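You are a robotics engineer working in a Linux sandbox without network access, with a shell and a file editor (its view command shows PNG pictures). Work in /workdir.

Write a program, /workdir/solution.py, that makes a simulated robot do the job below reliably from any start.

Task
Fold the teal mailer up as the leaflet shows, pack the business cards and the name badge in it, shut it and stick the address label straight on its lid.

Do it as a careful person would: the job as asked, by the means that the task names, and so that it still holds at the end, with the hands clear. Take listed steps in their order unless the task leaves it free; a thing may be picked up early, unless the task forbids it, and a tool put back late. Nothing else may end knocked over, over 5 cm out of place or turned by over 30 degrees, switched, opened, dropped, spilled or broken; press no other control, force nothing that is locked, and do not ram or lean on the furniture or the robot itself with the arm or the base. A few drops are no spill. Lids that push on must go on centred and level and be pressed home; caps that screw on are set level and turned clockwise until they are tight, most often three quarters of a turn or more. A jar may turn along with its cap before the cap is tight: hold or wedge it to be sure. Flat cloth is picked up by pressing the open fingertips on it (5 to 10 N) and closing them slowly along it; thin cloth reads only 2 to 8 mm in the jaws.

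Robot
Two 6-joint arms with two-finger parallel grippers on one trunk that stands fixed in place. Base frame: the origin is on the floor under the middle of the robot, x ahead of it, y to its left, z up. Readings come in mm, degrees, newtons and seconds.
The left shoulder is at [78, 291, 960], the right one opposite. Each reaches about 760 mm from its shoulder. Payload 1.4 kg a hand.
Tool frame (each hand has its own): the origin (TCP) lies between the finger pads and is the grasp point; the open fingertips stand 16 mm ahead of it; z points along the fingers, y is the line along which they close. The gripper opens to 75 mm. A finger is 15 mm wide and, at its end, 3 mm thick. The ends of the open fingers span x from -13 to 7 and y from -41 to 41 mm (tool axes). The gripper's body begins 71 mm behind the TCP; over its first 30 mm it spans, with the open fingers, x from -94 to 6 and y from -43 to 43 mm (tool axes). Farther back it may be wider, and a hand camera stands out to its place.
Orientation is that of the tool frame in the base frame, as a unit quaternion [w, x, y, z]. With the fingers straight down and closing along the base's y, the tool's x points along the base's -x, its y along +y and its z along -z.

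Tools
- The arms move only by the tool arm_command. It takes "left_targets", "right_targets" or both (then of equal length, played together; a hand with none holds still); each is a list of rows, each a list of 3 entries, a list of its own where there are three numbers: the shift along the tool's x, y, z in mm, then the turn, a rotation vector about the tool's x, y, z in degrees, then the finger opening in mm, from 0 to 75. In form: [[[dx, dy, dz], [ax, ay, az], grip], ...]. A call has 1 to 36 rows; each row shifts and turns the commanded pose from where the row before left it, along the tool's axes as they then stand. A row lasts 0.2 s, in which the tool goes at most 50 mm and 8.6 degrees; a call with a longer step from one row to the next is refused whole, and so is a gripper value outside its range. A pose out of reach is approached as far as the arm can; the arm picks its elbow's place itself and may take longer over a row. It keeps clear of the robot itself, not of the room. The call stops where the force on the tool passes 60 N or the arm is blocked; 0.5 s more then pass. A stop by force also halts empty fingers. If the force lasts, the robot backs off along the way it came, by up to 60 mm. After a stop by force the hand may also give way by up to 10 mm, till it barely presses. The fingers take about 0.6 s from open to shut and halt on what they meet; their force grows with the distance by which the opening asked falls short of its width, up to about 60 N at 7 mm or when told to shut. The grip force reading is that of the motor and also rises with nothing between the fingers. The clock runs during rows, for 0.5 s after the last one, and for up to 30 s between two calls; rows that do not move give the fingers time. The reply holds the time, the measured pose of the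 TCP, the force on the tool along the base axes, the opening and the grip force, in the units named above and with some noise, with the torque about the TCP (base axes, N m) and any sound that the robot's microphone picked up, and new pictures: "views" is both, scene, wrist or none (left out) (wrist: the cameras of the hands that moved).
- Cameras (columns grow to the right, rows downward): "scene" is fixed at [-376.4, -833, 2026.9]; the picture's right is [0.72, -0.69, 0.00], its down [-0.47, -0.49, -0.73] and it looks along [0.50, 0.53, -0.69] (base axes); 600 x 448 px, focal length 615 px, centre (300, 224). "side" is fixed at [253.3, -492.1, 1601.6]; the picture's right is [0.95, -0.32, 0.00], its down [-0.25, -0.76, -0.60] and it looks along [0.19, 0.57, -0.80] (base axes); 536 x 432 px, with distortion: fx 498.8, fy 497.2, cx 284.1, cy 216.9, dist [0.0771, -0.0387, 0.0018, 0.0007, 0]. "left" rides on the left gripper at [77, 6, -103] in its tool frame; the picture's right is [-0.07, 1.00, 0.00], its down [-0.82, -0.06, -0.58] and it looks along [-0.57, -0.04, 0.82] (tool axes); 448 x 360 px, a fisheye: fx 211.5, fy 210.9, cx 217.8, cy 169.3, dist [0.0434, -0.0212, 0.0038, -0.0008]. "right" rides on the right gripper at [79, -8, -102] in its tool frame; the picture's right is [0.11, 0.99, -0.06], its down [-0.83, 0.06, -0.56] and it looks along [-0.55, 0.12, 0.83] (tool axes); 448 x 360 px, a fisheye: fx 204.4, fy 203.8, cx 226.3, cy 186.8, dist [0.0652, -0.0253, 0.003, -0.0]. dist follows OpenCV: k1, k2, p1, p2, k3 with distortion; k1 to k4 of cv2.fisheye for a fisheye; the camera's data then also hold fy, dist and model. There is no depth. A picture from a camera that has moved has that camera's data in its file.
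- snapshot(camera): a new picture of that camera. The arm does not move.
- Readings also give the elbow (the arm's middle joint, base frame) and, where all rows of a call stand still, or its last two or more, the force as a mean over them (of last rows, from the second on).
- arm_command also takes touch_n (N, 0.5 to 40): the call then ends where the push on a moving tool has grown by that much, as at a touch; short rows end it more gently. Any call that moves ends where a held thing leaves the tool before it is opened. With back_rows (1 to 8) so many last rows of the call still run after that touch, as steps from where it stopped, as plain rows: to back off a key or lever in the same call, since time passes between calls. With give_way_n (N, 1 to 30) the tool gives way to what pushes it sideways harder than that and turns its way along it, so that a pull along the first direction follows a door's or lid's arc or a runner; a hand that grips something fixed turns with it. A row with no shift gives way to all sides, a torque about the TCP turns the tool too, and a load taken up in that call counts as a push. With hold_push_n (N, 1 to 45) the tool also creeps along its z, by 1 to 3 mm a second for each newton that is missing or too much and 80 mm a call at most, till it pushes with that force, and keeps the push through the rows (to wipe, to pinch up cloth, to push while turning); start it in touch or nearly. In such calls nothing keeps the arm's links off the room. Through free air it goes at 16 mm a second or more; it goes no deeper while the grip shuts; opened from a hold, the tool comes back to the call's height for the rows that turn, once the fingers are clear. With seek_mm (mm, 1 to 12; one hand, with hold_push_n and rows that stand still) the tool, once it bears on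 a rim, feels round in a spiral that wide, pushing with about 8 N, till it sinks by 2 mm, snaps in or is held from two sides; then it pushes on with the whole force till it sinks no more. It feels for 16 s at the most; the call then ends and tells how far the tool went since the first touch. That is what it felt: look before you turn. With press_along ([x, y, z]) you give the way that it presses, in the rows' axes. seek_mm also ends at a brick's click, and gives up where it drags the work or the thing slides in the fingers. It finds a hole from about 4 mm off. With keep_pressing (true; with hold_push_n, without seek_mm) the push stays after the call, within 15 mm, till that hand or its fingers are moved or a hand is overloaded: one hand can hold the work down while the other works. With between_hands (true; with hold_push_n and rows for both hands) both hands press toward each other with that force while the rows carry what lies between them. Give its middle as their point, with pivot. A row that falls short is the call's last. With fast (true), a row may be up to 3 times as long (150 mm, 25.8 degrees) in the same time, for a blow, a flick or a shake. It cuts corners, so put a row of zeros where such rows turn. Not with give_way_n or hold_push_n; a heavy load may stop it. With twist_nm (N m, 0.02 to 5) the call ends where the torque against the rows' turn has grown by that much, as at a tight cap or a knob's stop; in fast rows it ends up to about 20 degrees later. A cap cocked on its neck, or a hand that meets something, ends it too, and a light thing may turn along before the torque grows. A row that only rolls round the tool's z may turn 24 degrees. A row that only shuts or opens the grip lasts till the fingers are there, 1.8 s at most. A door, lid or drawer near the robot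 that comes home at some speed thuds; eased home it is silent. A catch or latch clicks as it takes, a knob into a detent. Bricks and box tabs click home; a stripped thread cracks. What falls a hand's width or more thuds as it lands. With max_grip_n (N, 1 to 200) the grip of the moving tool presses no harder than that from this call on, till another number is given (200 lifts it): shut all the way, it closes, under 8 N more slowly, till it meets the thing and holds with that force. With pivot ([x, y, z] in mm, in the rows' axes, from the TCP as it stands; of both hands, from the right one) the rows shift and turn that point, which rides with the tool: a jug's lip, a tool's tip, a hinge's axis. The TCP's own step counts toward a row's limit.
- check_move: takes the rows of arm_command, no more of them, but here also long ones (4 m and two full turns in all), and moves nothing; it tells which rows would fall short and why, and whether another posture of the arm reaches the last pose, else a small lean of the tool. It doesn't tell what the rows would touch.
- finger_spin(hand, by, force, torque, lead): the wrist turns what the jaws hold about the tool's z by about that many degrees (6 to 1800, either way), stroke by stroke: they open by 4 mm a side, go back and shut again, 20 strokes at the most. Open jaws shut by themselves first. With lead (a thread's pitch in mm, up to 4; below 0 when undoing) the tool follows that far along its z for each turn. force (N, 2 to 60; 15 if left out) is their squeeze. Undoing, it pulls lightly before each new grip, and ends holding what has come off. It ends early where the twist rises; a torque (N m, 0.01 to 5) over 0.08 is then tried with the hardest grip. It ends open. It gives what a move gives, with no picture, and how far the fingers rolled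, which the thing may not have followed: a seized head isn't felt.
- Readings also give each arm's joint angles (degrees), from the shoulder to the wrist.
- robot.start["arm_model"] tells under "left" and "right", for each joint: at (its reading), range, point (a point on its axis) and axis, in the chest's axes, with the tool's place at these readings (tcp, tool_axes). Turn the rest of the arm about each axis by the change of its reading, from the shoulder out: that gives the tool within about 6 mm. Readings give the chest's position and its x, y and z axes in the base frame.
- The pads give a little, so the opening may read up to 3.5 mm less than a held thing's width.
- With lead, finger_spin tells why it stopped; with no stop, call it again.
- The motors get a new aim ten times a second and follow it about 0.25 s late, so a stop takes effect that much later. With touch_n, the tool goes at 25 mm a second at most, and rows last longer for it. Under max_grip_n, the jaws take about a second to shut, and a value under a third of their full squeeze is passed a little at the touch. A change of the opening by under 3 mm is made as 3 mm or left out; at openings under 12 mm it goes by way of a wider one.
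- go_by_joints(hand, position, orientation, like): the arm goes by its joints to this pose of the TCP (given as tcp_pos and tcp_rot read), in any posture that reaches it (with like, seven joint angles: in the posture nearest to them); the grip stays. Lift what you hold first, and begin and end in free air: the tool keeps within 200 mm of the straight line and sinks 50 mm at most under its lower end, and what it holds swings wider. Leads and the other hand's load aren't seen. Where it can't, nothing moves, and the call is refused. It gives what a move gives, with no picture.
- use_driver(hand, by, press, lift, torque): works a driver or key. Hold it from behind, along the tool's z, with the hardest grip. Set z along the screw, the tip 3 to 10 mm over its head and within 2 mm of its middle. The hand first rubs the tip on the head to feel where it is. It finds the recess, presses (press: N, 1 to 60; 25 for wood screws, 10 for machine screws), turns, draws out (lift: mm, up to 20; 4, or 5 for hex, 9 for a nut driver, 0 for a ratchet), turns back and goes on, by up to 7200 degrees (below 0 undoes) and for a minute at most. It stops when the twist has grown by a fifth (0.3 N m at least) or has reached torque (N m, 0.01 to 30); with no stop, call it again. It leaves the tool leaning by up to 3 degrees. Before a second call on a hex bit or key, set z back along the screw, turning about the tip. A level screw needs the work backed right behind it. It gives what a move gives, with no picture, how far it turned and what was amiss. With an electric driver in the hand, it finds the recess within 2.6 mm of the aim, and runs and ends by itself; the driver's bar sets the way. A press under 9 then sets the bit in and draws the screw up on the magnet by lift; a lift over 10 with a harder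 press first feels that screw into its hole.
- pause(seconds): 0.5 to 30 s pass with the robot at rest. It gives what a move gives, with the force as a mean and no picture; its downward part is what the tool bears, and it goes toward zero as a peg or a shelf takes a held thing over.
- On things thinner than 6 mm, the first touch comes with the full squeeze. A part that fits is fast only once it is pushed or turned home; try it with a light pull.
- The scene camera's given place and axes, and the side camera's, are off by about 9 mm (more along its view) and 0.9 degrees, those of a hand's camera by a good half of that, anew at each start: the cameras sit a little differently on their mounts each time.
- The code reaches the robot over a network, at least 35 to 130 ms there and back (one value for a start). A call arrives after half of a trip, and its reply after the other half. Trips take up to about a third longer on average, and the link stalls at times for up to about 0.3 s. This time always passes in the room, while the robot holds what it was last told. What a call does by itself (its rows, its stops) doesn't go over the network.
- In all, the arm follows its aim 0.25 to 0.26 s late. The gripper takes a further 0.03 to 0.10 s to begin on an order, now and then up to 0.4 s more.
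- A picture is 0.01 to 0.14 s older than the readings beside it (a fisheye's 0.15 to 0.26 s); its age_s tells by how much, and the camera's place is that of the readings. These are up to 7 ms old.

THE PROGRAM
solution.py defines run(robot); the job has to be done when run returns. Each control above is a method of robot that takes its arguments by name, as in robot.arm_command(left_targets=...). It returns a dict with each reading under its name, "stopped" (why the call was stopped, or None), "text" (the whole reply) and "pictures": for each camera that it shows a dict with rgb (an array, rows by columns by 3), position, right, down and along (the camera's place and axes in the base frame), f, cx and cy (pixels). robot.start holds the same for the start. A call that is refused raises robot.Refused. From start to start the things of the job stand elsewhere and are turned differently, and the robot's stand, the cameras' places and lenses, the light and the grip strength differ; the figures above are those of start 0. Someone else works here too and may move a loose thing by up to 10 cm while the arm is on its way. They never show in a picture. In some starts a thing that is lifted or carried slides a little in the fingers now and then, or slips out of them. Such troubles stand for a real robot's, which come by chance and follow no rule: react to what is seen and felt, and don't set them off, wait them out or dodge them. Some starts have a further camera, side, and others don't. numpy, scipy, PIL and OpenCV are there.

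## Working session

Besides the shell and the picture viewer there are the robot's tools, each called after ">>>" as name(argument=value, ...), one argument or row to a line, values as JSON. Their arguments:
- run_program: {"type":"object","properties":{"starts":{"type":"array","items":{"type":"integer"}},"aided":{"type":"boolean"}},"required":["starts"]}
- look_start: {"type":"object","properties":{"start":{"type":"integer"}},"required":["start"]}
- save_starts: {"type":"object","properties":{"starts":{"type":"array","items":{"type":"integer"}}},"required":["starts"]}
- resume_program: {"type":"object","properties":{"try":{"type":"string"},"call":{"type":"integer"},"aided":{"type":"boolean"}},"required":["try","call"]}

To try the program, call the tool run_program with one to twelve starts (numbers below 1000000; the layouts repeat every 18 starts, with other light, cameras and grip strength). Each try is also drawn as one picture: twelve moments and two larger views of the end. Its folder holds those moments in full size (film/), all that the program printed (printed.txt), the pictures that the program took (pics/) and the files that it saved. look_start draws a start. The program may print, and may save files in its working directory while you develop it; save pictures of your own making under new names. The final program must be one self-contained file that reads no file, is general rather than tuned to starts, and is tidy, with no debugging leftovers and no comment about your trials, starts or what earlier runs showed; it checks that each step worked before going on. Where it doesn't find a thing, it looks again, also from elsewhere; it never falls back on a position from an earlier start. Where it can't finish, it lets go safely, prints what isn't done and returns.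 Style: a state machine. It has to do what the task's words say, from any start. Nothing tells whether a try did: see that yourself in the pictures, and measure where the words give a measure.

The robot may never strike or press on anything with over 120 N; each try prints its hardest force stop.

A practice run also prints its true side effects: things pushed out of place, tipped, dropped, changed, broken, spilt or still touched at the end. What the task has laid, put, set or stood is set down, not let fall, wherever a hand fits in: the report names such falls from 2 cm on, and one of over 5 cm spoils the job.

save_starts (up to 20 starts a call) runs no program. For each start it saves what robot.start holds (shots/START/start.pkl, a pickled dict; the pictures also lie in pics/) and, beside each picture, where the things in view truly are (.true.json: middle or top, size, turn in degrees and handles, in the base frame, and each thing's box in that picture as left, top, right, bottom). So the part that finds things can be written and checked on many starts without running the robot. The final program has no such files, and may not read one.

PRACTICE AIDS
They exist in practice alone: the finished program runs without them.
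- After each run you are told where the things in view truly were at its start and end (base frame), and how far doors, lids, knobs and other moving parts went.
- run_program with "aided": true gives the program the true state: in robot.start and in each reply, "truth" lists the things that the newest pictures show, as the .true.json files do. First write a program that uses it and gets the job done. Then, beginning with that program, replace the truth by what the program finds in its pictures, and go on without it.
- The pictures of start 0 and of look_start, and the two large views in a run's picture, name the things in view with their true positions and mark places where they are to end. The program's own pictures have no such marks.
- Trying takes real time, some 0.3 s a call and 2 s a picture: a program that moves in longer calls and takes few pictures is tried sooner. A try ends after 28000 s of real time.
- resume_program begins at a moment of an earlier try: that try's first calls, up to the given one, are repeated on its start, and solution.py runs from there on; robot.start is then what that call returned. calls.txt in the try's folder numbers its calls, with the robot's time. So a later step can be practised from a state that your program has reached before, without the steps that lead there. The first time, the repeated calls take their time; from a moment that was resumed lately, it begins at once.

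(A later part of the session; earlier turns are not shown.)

```bash
cd /workdir/s; wc -l *.py; cat 10_head.py 20_arm.py 30_mailer.py
```

```text
  135 10_head.py
  110 20_arm.py
   93 30_mailer.py
  181 40_vision.py
   57 45_calib.py
   33 50_bench.py
  228 60_motion.py
   59 80_job.py
   22 a.py
   43 dev.py
   23 mock.py
   33 off.py
 1017 total
"""Folds the teal mailer, packs it, shuts it and labels it.

The job is a state machine (class Job, at the end of the file). Lengths are in mm, angles in
degrees, forces in N, and poses are 4x4 matrices. A hand's pose is that of its fingertips.
The mailer's frame lies in the middle of its floor: x to its right, y toward its lid, z up.
"""
import itertools
from collections import Counter, namedtuple

import cv2
import numpy as np
from scipy import ndimage, optimize
from scipy.sparse import csgraph
from scipy.spatial.transform import Rotation

LEFT, RIGHT = 'left', 'right'
HANDS = (LEFT, RIGHT)
SIDE = {LEFT: -1, RIGHT: 1}
OTHER = {LEFT: RIGHT, RIGHT: LEFT}
X, Y, Z = 0, 1, 2
UP = np.array([0.0, 0.0, 1.0])
inv, norm = np.linalg.inv, np.linalg.norm


class Setback(Exception):
    """A step did not go as meant; the state machine clears the hands and looks again."""


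# ------------------------------------------------------------------------------------ geometry

def sin(degrees):
    return np.sin(np.radians(degrees))


def cos(degrees):
    return np.cos(np.radians(degrees))


def atan(y, x):
    return np.degrees(np.arctan2(y, x))


def wrap(degrees, period=360):
    return (degrees + period / 2) % period - period / 2


def unit(v):
    return np.asarray(v, float) / (norm(v, axis=-1, keepdims=True) + 1e-12)


def turn(axis, degrees):
    pose = np.zeros(np.shape(degrees) + (4, 4)) + np.eye(4)
    i, j = (axis + 1) % 3, (axis + 2) % 3
    pose[..., i, i] = pose[..., j, j] = cos(degrees)
    pose[..., j, i] = sin(degrees)
    pose[..., i, j] = -pose[..., j, i]
    return pose


def shift(x, y, z):
    pose = np.zeros(np.broadcast(x, y, z).shape + (4, 4)) + np.eye(4)
    pose[..., 0, 3], pose[..., 1, 3], pose[..., 2, 3] = x, y, z
    return pose


def spin(rotvec):
    pose = np.zeros(np.shape(rotvec)[:-1] + (4, 4)) + np.eye(4)
    pose[..., :3, :3] = Rotation.from_rotvec(np.radians(rotvec)).as_matrix()
    return pose


def rotvec_of(pose):
    return np.degrees(Rotation.from_matrix(pose[..., :3, :3]).as_rotvec())


def facing(z, x):
    """The orientation with this z axis and with its x axis as near to x as can be."""
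    pose = np.eye(4)
    pose[:3, 2] = unit(z)
    pose[:3, 1] = unit(np.cross(z, x))
    pose[:3, 0] = np.cross(pose[:3, 1], pose[:3, 2])
    return pose


def place(pose):
    return pose[..., :3, 3]


def yaw_of(pose):
    return atan(pose[..., 1, 0], pose[..., 0, 0])


def carry(pose, points):
    """Points (n, 3) given in a pose's frame, in the frame that holds the pose."""
    return np.asarray(points, float) @ np.swapaxes(pose[..., :3, :3], -1, -2) + pose[..., None, :3, 3]


def nudge(pose, change):
    """A pose shifted by change[:3] and turned about its own origin by change[3:]."""
    moved = spin(change[3:6]) @ pose
    moved[:3, 3] = place(pose) + change[:3]
    return moved


def blend(a, b, fractions):
    """Poses along the straight way from a to b."""
    fractions = np.asarray(fractions, float)[:, None]
    poses = a @ spin(fractions * rotvec_of(inv(a) @ b))
    poses[:, :3, 3] = place(a) + fractions * (place(b) - place(a))
    return poses


def apart(a, b):
    """Distance and angle between two poses."""
    return norm(place(a) - place(b)), norm(rotvec_of(inv(a) @ b))


def distance_to_block(points, pose, half_size):
    beyond = np.abs((points - place(pose)) @ pose[:3, :3]) - half_size
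    return norm(np.maximum(beyond, 0), axis=-1) + np.minimum(beyond.max(-1), 0)


def along_edges(corners, step):
    """Points along a flat polygon's edges, and the outward normals there."""
    corners = np.c_[corners, np.zeros(len(corners))]
    ahead = np.roll(corners, -1, 0)
    sense = np.sign(np.cross(corners, ahead)[:, 2].sum())
    points, normals = [], []
    for a, b in zip(corners, ahead):
        count = max(1, int(norm(b - a) / step))
        points += [a + (b - a) * (k + 0.5) / count for k in range(count)]
        normals += [sense * np.cross(unit(b - a), UP)] * count
    return np.array(points), np.array(normals)


# ------------------------------------------------------------------------------------ the arms

SHOULDER = {LEFT: np.array([60, 300, 959.9]), RIGHT: np.array([60, -300, 959.9])}
LINKS = np.array([20.0, 264.0, 252.24, 74.0])
ELBOW_BEND = 13.76
TIP_ASIDE, TIP_AHEAD, TIP_BEYOND_TCP = 44.0, 182.3, 16.0
JOINT_LOW = np.array([-148.0, -88, ELBOW_BEND + 4, -88, 2, -118])
JOINT_HIGH = np.array([173.0, 118, 175, 88, 178, 118])
JOINT_AXIS = (Z, Y, Y, Y, X, Z)
JOINT_STIFFNESS = np.radians([80.0, 80, 80, 10, 10, 10])      # N m for each degree of lag
JOINT_DRAG = np.array([0.13, 0.37, 0.25, 0.28, 0.26, 0.22])   # lag that friction causes
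MASSES = ((1, 1.47, (0, 0, 132)), (2, 0.98, (0, 0, 126)), (3, 0.47, (-50, 0, 59)),
          (4, 0.4, (0, 0, 0)), (5, 0.75, (0, 0, 71)))         # link, kg, place on the link
WIDE_OPEN = 75.0

# The robot's shape, as spheres (x, y, z, radius) in the frames of its links, and as blocks.
FINGER_SPHERES = np.array([(2, 1, -4, 4), (-2, 2, -13, 7), (-16, 3, -25, 8), (-1, 3, -26, 8),
                           (-28, 6, -38, 10), (-4, 6, -41, 10), (-42, 12, -54, 14),
                           (-8, 13, -61, 15), (-62, 14, -66, 13), (-83, 14, -70, 13)], float)
HAND_SPHERES = np.array([(-44, 0, z, 30) for z in (-116, -150, -185)]
                        + [(x, y, -89, 15) for x in (-80, -43, -6) for y in (-36, 0, 36)]
                        + [(-78, 0, -111, 16), (5, 0, -138, 9), (40, 0, -138, 9), (86, 0, -136, 20)], float)
LINK_SPHERES = {3: np.array([(-45, 0, 66, 42), (-65, 0, 66, 42), (0, 0, 0, 48), (-50, 0, 20, 36)], float),
                2: np.array([(0, 0, z, 42) for z in (0, 50, 100, 150, 200)], float)}
UPPER_ARM_SPHERES = np.array([(0, 0, z, 48) for z in (-30, 20, 80, 140, 200)], float)
TRUNK_BLOCKS = ((shift(25, 0, 868), (145, 445, 30)), (shift(0, 0, 600), (70, 70, 260)),
                (shift(-60, 0, 1300), (45, 45, 420)))

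# An arm's errors: joint zeros, base shift, base tilt, sag, play, and its camera's mount.
ZEROS, BASE, TILT, SAG, PLAY, MOUNT = (slice(a, b) for a, b in itertools.pairwise((0, 6, 9, 11, 15, 17, 23)))
ERROR_MEAN = np.r_[np.zeros(9), 0, -0.9, 0.02, 0.02, 0.3, 0.3, 0.13, 0.1, np.zeros(6)]
ERROR_SPREAD = np.r_[0.5, 0.5, 0.5, 1.5, 1.5, 3, 5, 3, 2.5, 0.35, 0.45, 0.02, 0.03, 0.08, 0.12, 0.1, 0.07,
                     3, 3, 5.5, 0.35, 0.35, 0.35]


def link_frames(hand, joints):
    """Frames of the six links and, last, of the fingertips: (..., 7, 4, 4)."""
    q, s = np.moveaxis(np.asarray(joints, float), -1, 0), SIDE[hand]
    steps = (shift(*SHOULDER[hand]) @ turn(Z, s * q[0]), shift(LINKS[0], 0, 0) @ turn(Y, q[1]),
             shift(0, 0, LINKS[1]) @ turn(Y, q[2] - ELBOW_BEND),
             shift(0, 0, LINKS[2]) @ turn(Y, q[3] + ELBOW_BEND),
             shift(0, 0, LINKS[3]) @ turn(X, s * (q[4] - 90)), turn(Z, s * q[5]),
             shift(TIP_ASIDE, 0, TIP_AHEAD))
    return np.stack(list(itertools.accumulate(steps, np.matmul)), -3)


def tip_pose(hand, joints):
    return link_frames(hand, joints)[..., 6, :, :]


def joints_for(hand, pose):
    """Joint angles for a fingertip pose, and their margin to the limits (below 0: out of reach)."""
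    wrist = place(pose @ shift(-TIP_ASIDE, 0, -TIP_AHEAD)) - SHOULDER[hand]
    heading = atan(wrist[..., 1], wrist[..., 0])
    local = turn(Z, -heading) @ pose
    pitch = atan(local[..., 0, 2], local[..., 2, 2]) % 360
    swing = -np.degrees(np.arcsin(np.clip(local[..., 1, 2], -1, 1)))
    roll = atan(local[..., 1, 0], local[..., 1, 1])
    out = np.hypot(wrist[..., 0], wrist[..., 1]) - LINKS[0] - LINKS[3] * sin(pitch)
    up = wrist[..., 2] - LINKS[3] * cos(pitch)
    span = np.hypot(out, up)
    cosine = (span ** 2 - LINKS[1] ** 2 - LINKS[2] ** 2) / (2 * LINKS[1] * LINKS[2])
    elbow = np.degrees(np.arccos(np.clip(cosine, -1, 1)))
    lift = atan(out, up) - atan(LINKS[2] * sin(elbow), LINKS[1] + LINKS[2] * cos(elbow))
    s = SIDE[hand]
    joints = np.stack([s * heading, lift, elbow + ELBOW_BEND, pitch - lift - elbow - ELBOW_BEND,
                       90 + s * swing, s * roll], -1)
    margin = np.minimum(joints - JOINT_LOW, JOINT_HIGH - joints).min(-1)
    return joints, margin - np.maximum(span - LINKS[1] - LINKS[2], 0)


def joint_torques(hand, frames, point, force):
    """Torques (N m) about the joints' axes of a force that acts at a point."""
    s = SIDE[hand]
    axes = np.stack([frames[..., j, :3, axis] for j, axis in enumerate(JOINT_AXIS)], -2)
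    moments = np.cross(point[..., None, :] - frames[..., :6, :3, 3], np.asarray(force)[..., None, :])
    return (axes * moments).sum(-1) * [s, 1, 1, 1, s, s] / 1000


def true_tip_pose(hand, joints, errors):
    """Where the fingertips really are when the motors read these angles."""
    frames = link_frames(hand, joints)
    load = sum(joint_torques(hand, frames, place(frames[..., link, :, :] @ shift(*at)), -9.81 * kg * UP)
               * (np.arange(6) <= link) for link, kg, at in MASSES)
    bent = joints + errors[ZEROS]
    bent[..., 1:5] += errors[SAG] * load[..., 1:5]
    bent[..., 3:5] += errors[PLAY] * np.tanh(load[..., 3:5] / 0.1)
    base = shift(*SHOULDER[hand] + errors[BASE]) @ spin(np.r_[errors[TILT], 0]) @ shift(*-SHOULDER[hand])
    return base @ tip_pose(hand, bent)


def body_spheres(hand, joints, grip, upper_arm=False):
    """Centres (..., n, 3) and radii (n) of the spheres that cover an arm, fingers first."""
    frames = link_frames(hand, joints)
    tip, half = frames[..., 6, :, :], np.asarray(grip) / 2
    parts = [(tip @ shift(0, half, 0), FINGER_SPHERES), (tip @ shift(0, -half, 0), FINGER_SPHERES * [1, -1, 1, 1]),
             (tip, HAND_SPHERES)] + [(frames[..., link, :, :], balls) for link, balls in LINK_SPHERES.items()]
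    if upper_arm:
        parts.append((frames[..., 1, :, :], UPPER_ARM_SPHERES))
    return (np.concatenate([carry(frame, balls[:, :3]) for frame, balls in parts], -2),
            np.concatenate([balls[:, 3] for _, balls in parts]))


def sphere_gap(first, second):
    """The least gap between two sets of spheres."""
    (a, a_radii), (b, b_radii) = first, second
    squares = (a * a).sum(-1)[..., None] + (b * b).sum(-1)[..., None, :] - 2 * a @ np.swapaxes(b, -1, -2)
    return (np.sqrt(np.maximum(squares, 0)) - a_radii[:, None] - b_radii).min((-1, -2))


# ---------------------------------------------------------------------------------- the mailer

CARD = 2.2                                  # thickness
HALF_WIDTH, HALF_DEPTH, WALL = 100.6, 55.0, 57.8
LID_DEPTH, LID_HALF_WIDTH, FLAP = 107.9, 92.6, 51.8
BLANK_MIDDLE, BLANK_RADIUS = (0, 44, 0), 238.0      # the smallest circle round the flat blank
BLANK_BALANCE = (0, 58, 0)
Panel = namedtuple('Panel', 'name parent hinge axis corners')


def die_cut():
    """The panels as they lie in the flat blank, each after the one that it hangs on."""
    def both_halves(half):
        return half + [(-x, y) for x, y in half[::-1] if x]

    forward, backward = np.array([1, 0, 0]), np.array([-1, 0, 0])
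    panels = [
        Panel('floor', None, (0, 0, 0), forward, both_halves([(100.6, -55), (100.6, 55)])),
        Panel('front', 'floor', (0, -55, 0), backward,
              both_halves([(98.4, -55), (98.4, -112.7), (10, -112.7), (7, -105.7), (0, -102.7)])),
        Panel('back', 'floor', (0, 55, 0), forward, both_halves([(98.4, 55), (98.4, 112.8)])),
        Panel('lid', 'back', (0, 112.8, 0), forward, both_halves([(92.6, 112.8), (92.6, 220.7)])),
        Panel('flap', 'lid', (0, 220.7, 0), forward,
              both_halves([(87, 220.7), (87, 252), (85, 261), (78, 269), (68, 272.5)]))]
    ear = np.array([(98.4, 57.5), (146.7, 57.5), (146.7, 95.5), (122, 109.5), (98.4, 111.3)])
    wing = [(92.6, 115.5), (104, 118), (116, 126), (128, 140), (140, 158), (140, 198.5), (92.6, 216)]
    for side, s in SIDE.items():
        for name, parent, corners in (
                ('front ear', 'front', ear * [1, -1]), ('back ear', 'back', ear), ('wing', 'lid', wing),
                ('outer', 'floor', [(100.6, -55), (158.8, -55), (158.8, 55), (100.6, 55)]),
                ('top', side + ' outer', [(158.8, -53), (163.7, -53), (163.7, 53), (158.8, 53)]),
                ('inner', side + ' top', [(163.7, -52.7), (220.3, -49), (220.3, 49), (163.7, 52.7)])):
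            corners = np.array(corners) * [s, 1]
            panels.append(Panel(f'{side} {name}', parent, (corners[0, 0], 0, 0), np.array([0, -s, 0]), corners))
    return panels


PANELS = die_cut()
PANEL = {panel.name: index for index, panel in enumerate(PANELS)}
HINGES = np.array([panel.hinge for panel in PANELS], float)
HINGE_AXES = np.array([panel.axis for panel in PANELS], float)


def hangs_on(index):
    """The creases that move a panel."""
    parent = PANELS[index].parent
    return [index] + hangs_on(PANEL[parent]) if parent else []


MOVED_BY = np.array([[crease in hangs_on(index) for crease in PANEL.values()] for index in PANEL.values()])
EDGES = [along_edges(panel.corners, 4) for panel in PANELS]
EDGE_POINTS, EDGE_NORMALS = (np.vstack(part) for part in zip(*EDGES))
EDGE_PANEL = np.concatenate([[index] * len(points) for index, (points, _) in enumerate(EDGES)])


class Mailer:
    """The mailer's pose and the angle of each crease (0: flat)."""

    def __init__(self, pose, angles=None):
        self.pose = pose
        self.angles = np.zeros(len(PANELS)) if angles is None else angles
        folds = shift(*HINGES.T) @ spin(HINGE_AXES * self.angles[:, None]) @ shift(*-HINGES.T)
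        frames = []
        for panel, fold in zip(PANELS, folds):
            frames.append(frames[PANEL[panel.parent]] @ fold if panel.parent else pose)
        self.frames = np.array(frames)

    def __getitem__(self, name):
        return self.angles[PANEL[name]]

    def folded(self, changes):
        angles = self.angles.copy()
        for name, angle in changes.items():
            angles[PANEL[name]] = angle
        return Mailer(self.pose, angles)

    def moved(self, pose):
        return Mailer(pose, self.angles)

    def edges(self):
        """Points on all panels' edges, with the outward direction and the panel's normal."""
        frames = self.frames[EDGE_PANEL]
        points, outward = (np.einsum('nij,nj->ni', frames[:, :3, :3], v) for v in (EDGE_POINTS, EDGE_NORMALS))
        return points + place(frames), outward, frames[:, :3, 2]

    def blocks(self):
        blocks = []
        for panel, frame in zip(PANELS, self.frames):
            low, high = np.min(panel.corners, 0), np.max(panel.corners, 0)
            blocks.append((frame @ shift(*(low + high) / 2, 0), np.r_[(high - low) / 2, CARD / 2]))
        return blocks
```

```bash
cd /workdir/s; cat 40_vision.py 45_calib.py 50_bench.py
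```

```text
# -------------------------------------------------------------------------------------- seeing

TEAL = 0.27             # least log ratio of green and blue to red in a teal pixel


def sample(image, pixels, outside=0):
    """An image's values at pixel positions (..., 2)."""
    flat = np.asarray(pixels, np.float32).reshape(-1, 2)
    grid = np.vstack([flat, np.zeros((-len(flat) % 500, 2), np.float32)]).reshape(-1, 500, 2)
    values = cv2.remap(np.asarray(image, np.float32), grid, None, cv2.INTER_LINEAR, borderValue=outside)
    return values.reshape((-1,) + image.shape[2:])[:len(flat)].reshape(np.shape(pixels)[:-1] + image.shape[2:])


def disc(radius):
    return cv2.getStructuringElement(cv2.MORPH_ELLIPSE, (2 * radius + 1, 2 * radius + 1))


def white_of(rgb):
    """The colour that the bench top has in a picture."""
    smooth = cv2.GaussianBlur(rgb.astype(np.float32), (0, 0), 1) + 6
    return np.median(smooth[smooth[..., 0] > np.percentile(smooth[..., 0], 85)], 0)


class View:
    """A picture, scaled so that the bench top is about 1, and the camera that took it."""

    def __init__(self, picture, white):
        self.lens = {key: picture.get(key) for key in ('f', 'fy', 'cx', 'cy', 'dist', 'model')}
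        self.pose = self.told_pose = shift(*picture['position']) @ facing(picture['along'], picture['right'])
        self.colour = (cv2.GaussianBlur(picture['rgb'].astype(np.float32), (0, 0), 0.6) + 6) / np.float32(white)
        self.red = self.colour[..., 0].copy()
        self.tealness = np.log(self.colour[..., 1:].min(-1) / self.red)
        self.teal = self.tealness > TEAL
        self.not_teal = (self.tealness < 0.15) & (self.red > 0.45)

    def project(self, points, pose=None):
        pose, lens = self.pose if pose is None else pose, self.lens
        x, y, z = np.moveaxis((points - place(pose)) @ pose[:3, :3], -1, 0)
        radius = np.hypot(x, y) + 1e-9
        if lens['model'] == 'fisheye':
            angle = np.minimum(np.arctan2(radius, z), 1.5)
            scale = angle * np.polyval(list(lens['dist'])[::-1] + [1], angle ** 2) / radius
        else:
            scale = 1 / np.maximum(z, 1e-3)
        return np.stack([lens['f'] * x * scale + lens['cx'], (lens['fy'] or lens['f']) * y * scale + lens['cy']], -1)

    def evidence(self):
        """1 where the mailer is, -1 where it surely is not, 0 where something dark may hide it."""
        return self.teal.astype(np.float32) - self.not_teal

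    def silhouette(self, mailer, pose=None):
        pixels = self.project(mailer.edges()[0], pose)
        mask = np.zeros(self.red.shape, np.uint8)
        for index in PANEL.values():
            cv2.fillPoly(mask, [np.int32(16 * pixels[EDGE_PANEL == index])], 1, shift=4)
        return mask

    def across(self, points, along, outward, pose=None):
        """For points on edges: their pixels, the way across the edge, and pixels that way per mm."""
        pixels = self.project(points, pose)
        rates = np.stack([self.project(points + step, pose) - pixels for step in np.eye(3)], -1)
        normals = unit(np.einsum('nij,nj->ni', rates, along)[:, ::-1] * [1, -1])
        gains = np.einsum('ni,nij->nj', normals, rates)
        sense = np.sign((gains * outward).sum(1))[:, None]
        return pixels, normals * sense, gains * sense

    def outline_misses(self, mailer, reach, pose):
        """How far the teal outline lies from the model's: points, panels, gains and misses."""
        points, outward, faces = mailer.edges()
        points = points + faces * np.sign(((place(pose) - points) * faces).sum(1))[:, None] * CARD / 2 * FACE
        pixels, normals, gains = self.across(points, np.cross(faces, outward), outward, pose)
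        beyond = np.maximum(norm(gains, axis=1) * 3.5, 2.5)[:, None] * normals
        mask = self.silhouette(mailer, pose)
        free = np.flatnonzero(sample(mask, pixels + beyond, 1) + sample(mask, pixels + 1.8 * beyond, 1) < 0.3)
        steps = np.arange(-reach - 2, reach + 2.1, 0.5)
        lines = pixels[:, None] + steps[:, None] * normals[:, None]
        teal, red = sample(self.tealness, lines)[free], sample(self.red, lines)[free]
        rise = red[:, 5:-3] - red[:, 3:-5]
        fitting = rise * (teal[:, :-8] > TEAL) * (teal[:, 8:] < 0.2) * (red[:, 8:] > np.maximum(1.6 * red[:, :-8], 0.38))
        found, misses = peaks(fitting, rise, steps[4:-4], 0.05)
        free = free[found]
        return points[free], EDGE_PANEL[free], gains[free], misses[found] - BLUR


def peaks(scores, profiles, steps, least):
    """For each row: whether its best score is a real peak, and where it is, to a part of a step."""
    best, rows = scores.argmax(1), np.arange(len(scores))
    inner = best.clip(1, len(steps) - 2)
    a, b, c = (profiles[rows, inner + k] for k in (-1, 0, 1))
    part = np.clip(0.5 * (a - c) / np.minimum(a - 2 * b + c, -1e-5), -1, 1)
    return (scores[rows, best] > least) & (best == inner), steps[inner] + part * (steps[1] - steps[0])


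def robust_step(gains, misses, state, spread, scale, noise):
    """One Gauss-Newton step that discounts misses far over scale; also gives the information."""
    step = np.zeros(len(state))
    for _ in range(4):
        weights = 1 / (1 + ((misses - gains @ step) / scale) ** 2) / noise ** 2
        information = gains.T @ (gains * weights[:, None])
        step = np.linalg.solve(information + np.diag(spread ** -2.0),
                               gains.T @ (weights * misses) - state / spread ** 2)
    return step, information


Fit = namedtuple('Fit', 'mailer cameras information support')


def fit_mailer(guess, views, pose_spread, angle_spread, camera_spread, reaches, noise=1.0):
    """Fits the mailer's pose, its creases and the cameras' poses to its outline in the views."""
    own = 6 + len(PANELS)
    spread = np.maximum(np.r_[pose_spread, np.zeros(len(PANELS)) + angle_spread,
                              np.tile(camera_spread, len(views))], 1e-3)
    state = np.zeros(len(spread))
    mailer, cameras = guess, [view.pose for view in views]
    for reach in reaches:
        axes = np.einsum('nij,nj->ni', mailer.frames[:, :3, :3], HINGE_AXES)
        hinges = place(mailer.frames @ shift(*HINGES.T))
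        rows, misses = [], []
        for k, (view, camera) in enumerate(zip(views, cameras)):
            points, panels, gains, miss = view.outline_misses(mailer, reach, camera)
            row = np.zeros((len(miss), len(state)))
            row[:, :6] = np.c_[gains, np.radians(np.cross(points - place(mailer.pose), gains))]
            row[:, 6:own] = np.radians((np.cross(points[:, None] - hinges, gains[:, None]) * axes).sum(-1)) * MOVED_BY[panels]
            row[:, own + 6 * k:own + 6 * k + 6] = -np.c_[gains, np.radians(np.cross(points - place(camera), gains))]
            rows.append(row)
            misses.append(miss)
        rows, misses = np.vstack(rows), np.concatenate(misses)
        step, information = robust_step(rows, misses, state, spread, max(reach / 5, 0.5), noise * max(reach / 3, 1))
        state += step
        mailer = Mailer(nudge(guess.pose, state), guess.angles + state[6:own])
        cameras = [nudge(view.pose, state[own + 6 * k:]) for k, view in enumerate(views)]
    return Fit(mailer, cameras, information, int((np.abs(misses - rows @ step) < 1).sum()))


def find_blank(view, height):
    """The flat blank's rough pose on a level at this height, and the share of it that is seen."""
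    cell, half = 6.0, 44
    xs, ys = np.arange(-60, 1000, cell), np.arange(-800, 800, cell)
    level = np.stack(np.meshgrid(xs, ys, height, indexing='ij'), -1)[:, :, 0]
    seen = sample(view.evidence(), view.project(level))
    best = (-1, None)
    for yaw in range(0, 360, 4):
        centred = turn(Z, yaw) @ inv(shift(*BLANK_MIDDLE))
        shape = np.zeros((2 * half + 1, 2 * half + 1), np.float32)
        for panel in PANELS:
            corners = np.asarray(panel.corners) @ centred[:2, :2].T + centred[:2, 3]
            cv2.fillPoly(shape, [np.int32(16 * (corners[:, ::-1] / cell + half))], 1, shift=4)
        scores = cv2.matchTemplate(seen, 2 * shape - cv2.dilate(shape, disc(3)), cv2.TM_CCORR) / shape.sum()
        i, j = np.unravel_index(scores.argmax(), scores.shape)
        if scores[i, j] > best[0]:
            best = (scores[i, j], shift(xs[i + half], ys[j + half], height) @ centred)
    return best


Sighting = namedtuple('Sighting', 'camera information support')


def sight_blank(view, blank):
    """The camera's pose in the frame of the flat blank, which lies roughly at this pose."""
    fit = fit_mailer(Mailer(blank), [view], np.zeros(6), 0, [15] * 3 + [4] * 3, (16, 12, 8, 5, 3, 3))
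    rotation = np.kron(np.eye(2), blank[:3, :3])
    return Sighting(inv(blank) @ fit.cameras[0], rotation.T @ fit.information[-6:, -6:] @ rotation, fit.support)


def fingertip_pixels(views, expected):
    """Where the open fingertips show in a hand's pictures: they stay dark in all of them."""
    green = np.percentile([view.colour[..., 1] for view in views], 85, axis=0)
    right = unit(expected[1] - expected[0])
    down = np.array([-right[1], right[0]])
    offsets = np.arange(-30, 30, 0.2)
    tips = []
    for middle in expected:
        pixels = middle + offsets[:, None, None] * down + offsets[None, :, None] * right
        patch = sample(green, pixels)
        parts, _ = ndimage.label(patch < (np.percentile(patch, 3) + np.percentile(patch[:150], 50)) / 2)
        rows, columns = np.nonzero(parts == 1 + np.bincount(parts.ravel())[1:].argmax())
        end = rows < rows.min() + 12
        tips.append(middle + offsets[rows.min()] * down + offsets[columns[end]].mean() * right)
    return np.array(tips)


# --------------------------------------------------------------------------------- calibration

OPEN_FINGERTIPS = np.array([(3.5, -38.6, 0), (3.5, 38.6, 0)])


def mount_error(errors):
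    return shift(*errors[MOUNT][:3]) @ spin(errors[MOUNT][3:])


def true_camera_pose(hand, joints, told_pose, errors):
    return true_tip_pose(hand, joints, errors) @ inv(tip_pose(hand, joints)) @ told_pose @ mount_error(errors)


class ArmSurvey:
    """One arm's pictures of the flat blank and of its own fingertips."""

    def __init__(self, views, sightings):
        self.hand, self.view = views[0].hand, views[0]
        self.tool = np.mean([inv(view.told_pose) @ view.reading for view in views], 0)
        self.tips = fingertip_pixels(views, self.view.project(carry(self.tool, OPEN_FINGERTIPS), np.eye(4)))
        good = [(view, sighting) for view, sighting in zip(views, sightings) if sighting.support > 120]
        if len(good) < 12:
            raise Setback('the blank was seen in too few pictures')
        self.joints = np.array([view.joints for view, _ in good])
        self.told = np.array([view.told_pose for view, _ in good])
        self.cameras = np.array([sighting.camera for _, sighting in good])
        jitter = np.diag([0.9, 0.9, 0.7, 0.13, 0.13, 0.13]) ** 2
        self.weights = inv(np.linalg.cholesky(inv([sighting.information for _, sighting in good]) + jitter))

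    def misses(self, errors, blank):
        """For each picture, in standard deviations: the camera's pose as seen less as reckoned."""
        reckoned = inv(blank) @ true_camera_pose(self.hand, self.joints, self.told, errors)
        gaps = np.c_[place(self.cameras) - place(reckoned), rotvec_of(self.cameras @ inv(reckoned))]
        return np.einsum('nij,nj->ni', self.weights, gaps)

    def residuals(self, errors, blank):
        misses = self.misses(errors, blank)
        squares = (misses ** 2).sum(1, keepdims=True) / 20 + 1e-9
        tips = self.view.project(carry(self.tool, OPEN_FINGERTIPS), mount_error(errors))
        return np.r_[(misses * np.sqrt(np.log1p(squares) / squares)).ravel(), (tips - self.tips).ravel() / 0.4,
                     (errors - ERROR_MEAN) / ERROR_SPREAD]


def calibrate(surveys, blank):
    """Both arms' errors and the blank's pose that explain the surveys best."""
    def unpack(values):
        return values[4:].reshape(2, -1), shift(*values[:3]) @ turn(Z, values[3])

    def residuals(values):
        errors, pose = unpack(values)
        return np.concatenate([survey.residuals(own, pose) for survey, own in zip(surveys, errors)])

    start = np.r_[place(blank), yaw_of(blank), ERROR_MEAN, ERROR_MEAN]
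    scale = np.r_[5, 5, 5, 1, ERROR_SPREAD, ERROR_SPREAD]
    return unpack(optimize.least_squares(residuals, start, x_scale=scale, max_nfev=40, ftol=1e-4).x)


# ----------------------------------------------------------------------------------- the bench

CELL = 10.0
GRID_X, GRID_Y, GRID_Z = np.arange(100, 901, CELL), np.arange(-800, 801, CELL), np.arange(0, 401, CELL)
GRID = np.stack(np.meshgrid(GRID_X, GRID_Y, indexing='ij'), -1)


class Bench:
    """What is known of the bench: its height, its front edge, and all that stands on it."""

    def __init__(self):
        self.height = SHOULDER[LEFT][Z] - 200
        self.mailer = None
        self.things = {}
        self.set_clutter(np.where(GRID[..., X] > 650, 400, 80))

    def set_clutter(self, heights):
        """Takes the height of what stands on each cell, and reckons the distances from it."""
        self.clutter = heights
        self.distances = CELL * (ndimage.distance_transform_edt(GRID_Z >= heights[..., None]) - 0.5).astype(np.float32)

    def fixed_distance(self, points):
        """Distance from the clutter and from the robot's trunk."""
        cells = (points - [GRID_X[0], GRID_Y[0], self.height]) / CELL
        distance = ndimage.map_coordinates(self.distances, np.moveaxis(cells, -1, 0), order=1, mode='nearest')
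        return np.min([distance] + [distance_to_block(points, *block) for block in TRUNK_BLOCKS], 0)

    def clearance(self, centres, radii):
        blocks = list(self.things.values()) + (self.mailer.blocks() if self.mailer else [])
        distances = [self.fixed_distance(centres), centres[..., Z] - self.height]
        return (np.min(distances + [distance_to_block(centres, *block) for block in blocks], 0) - radii).min(-1)
```

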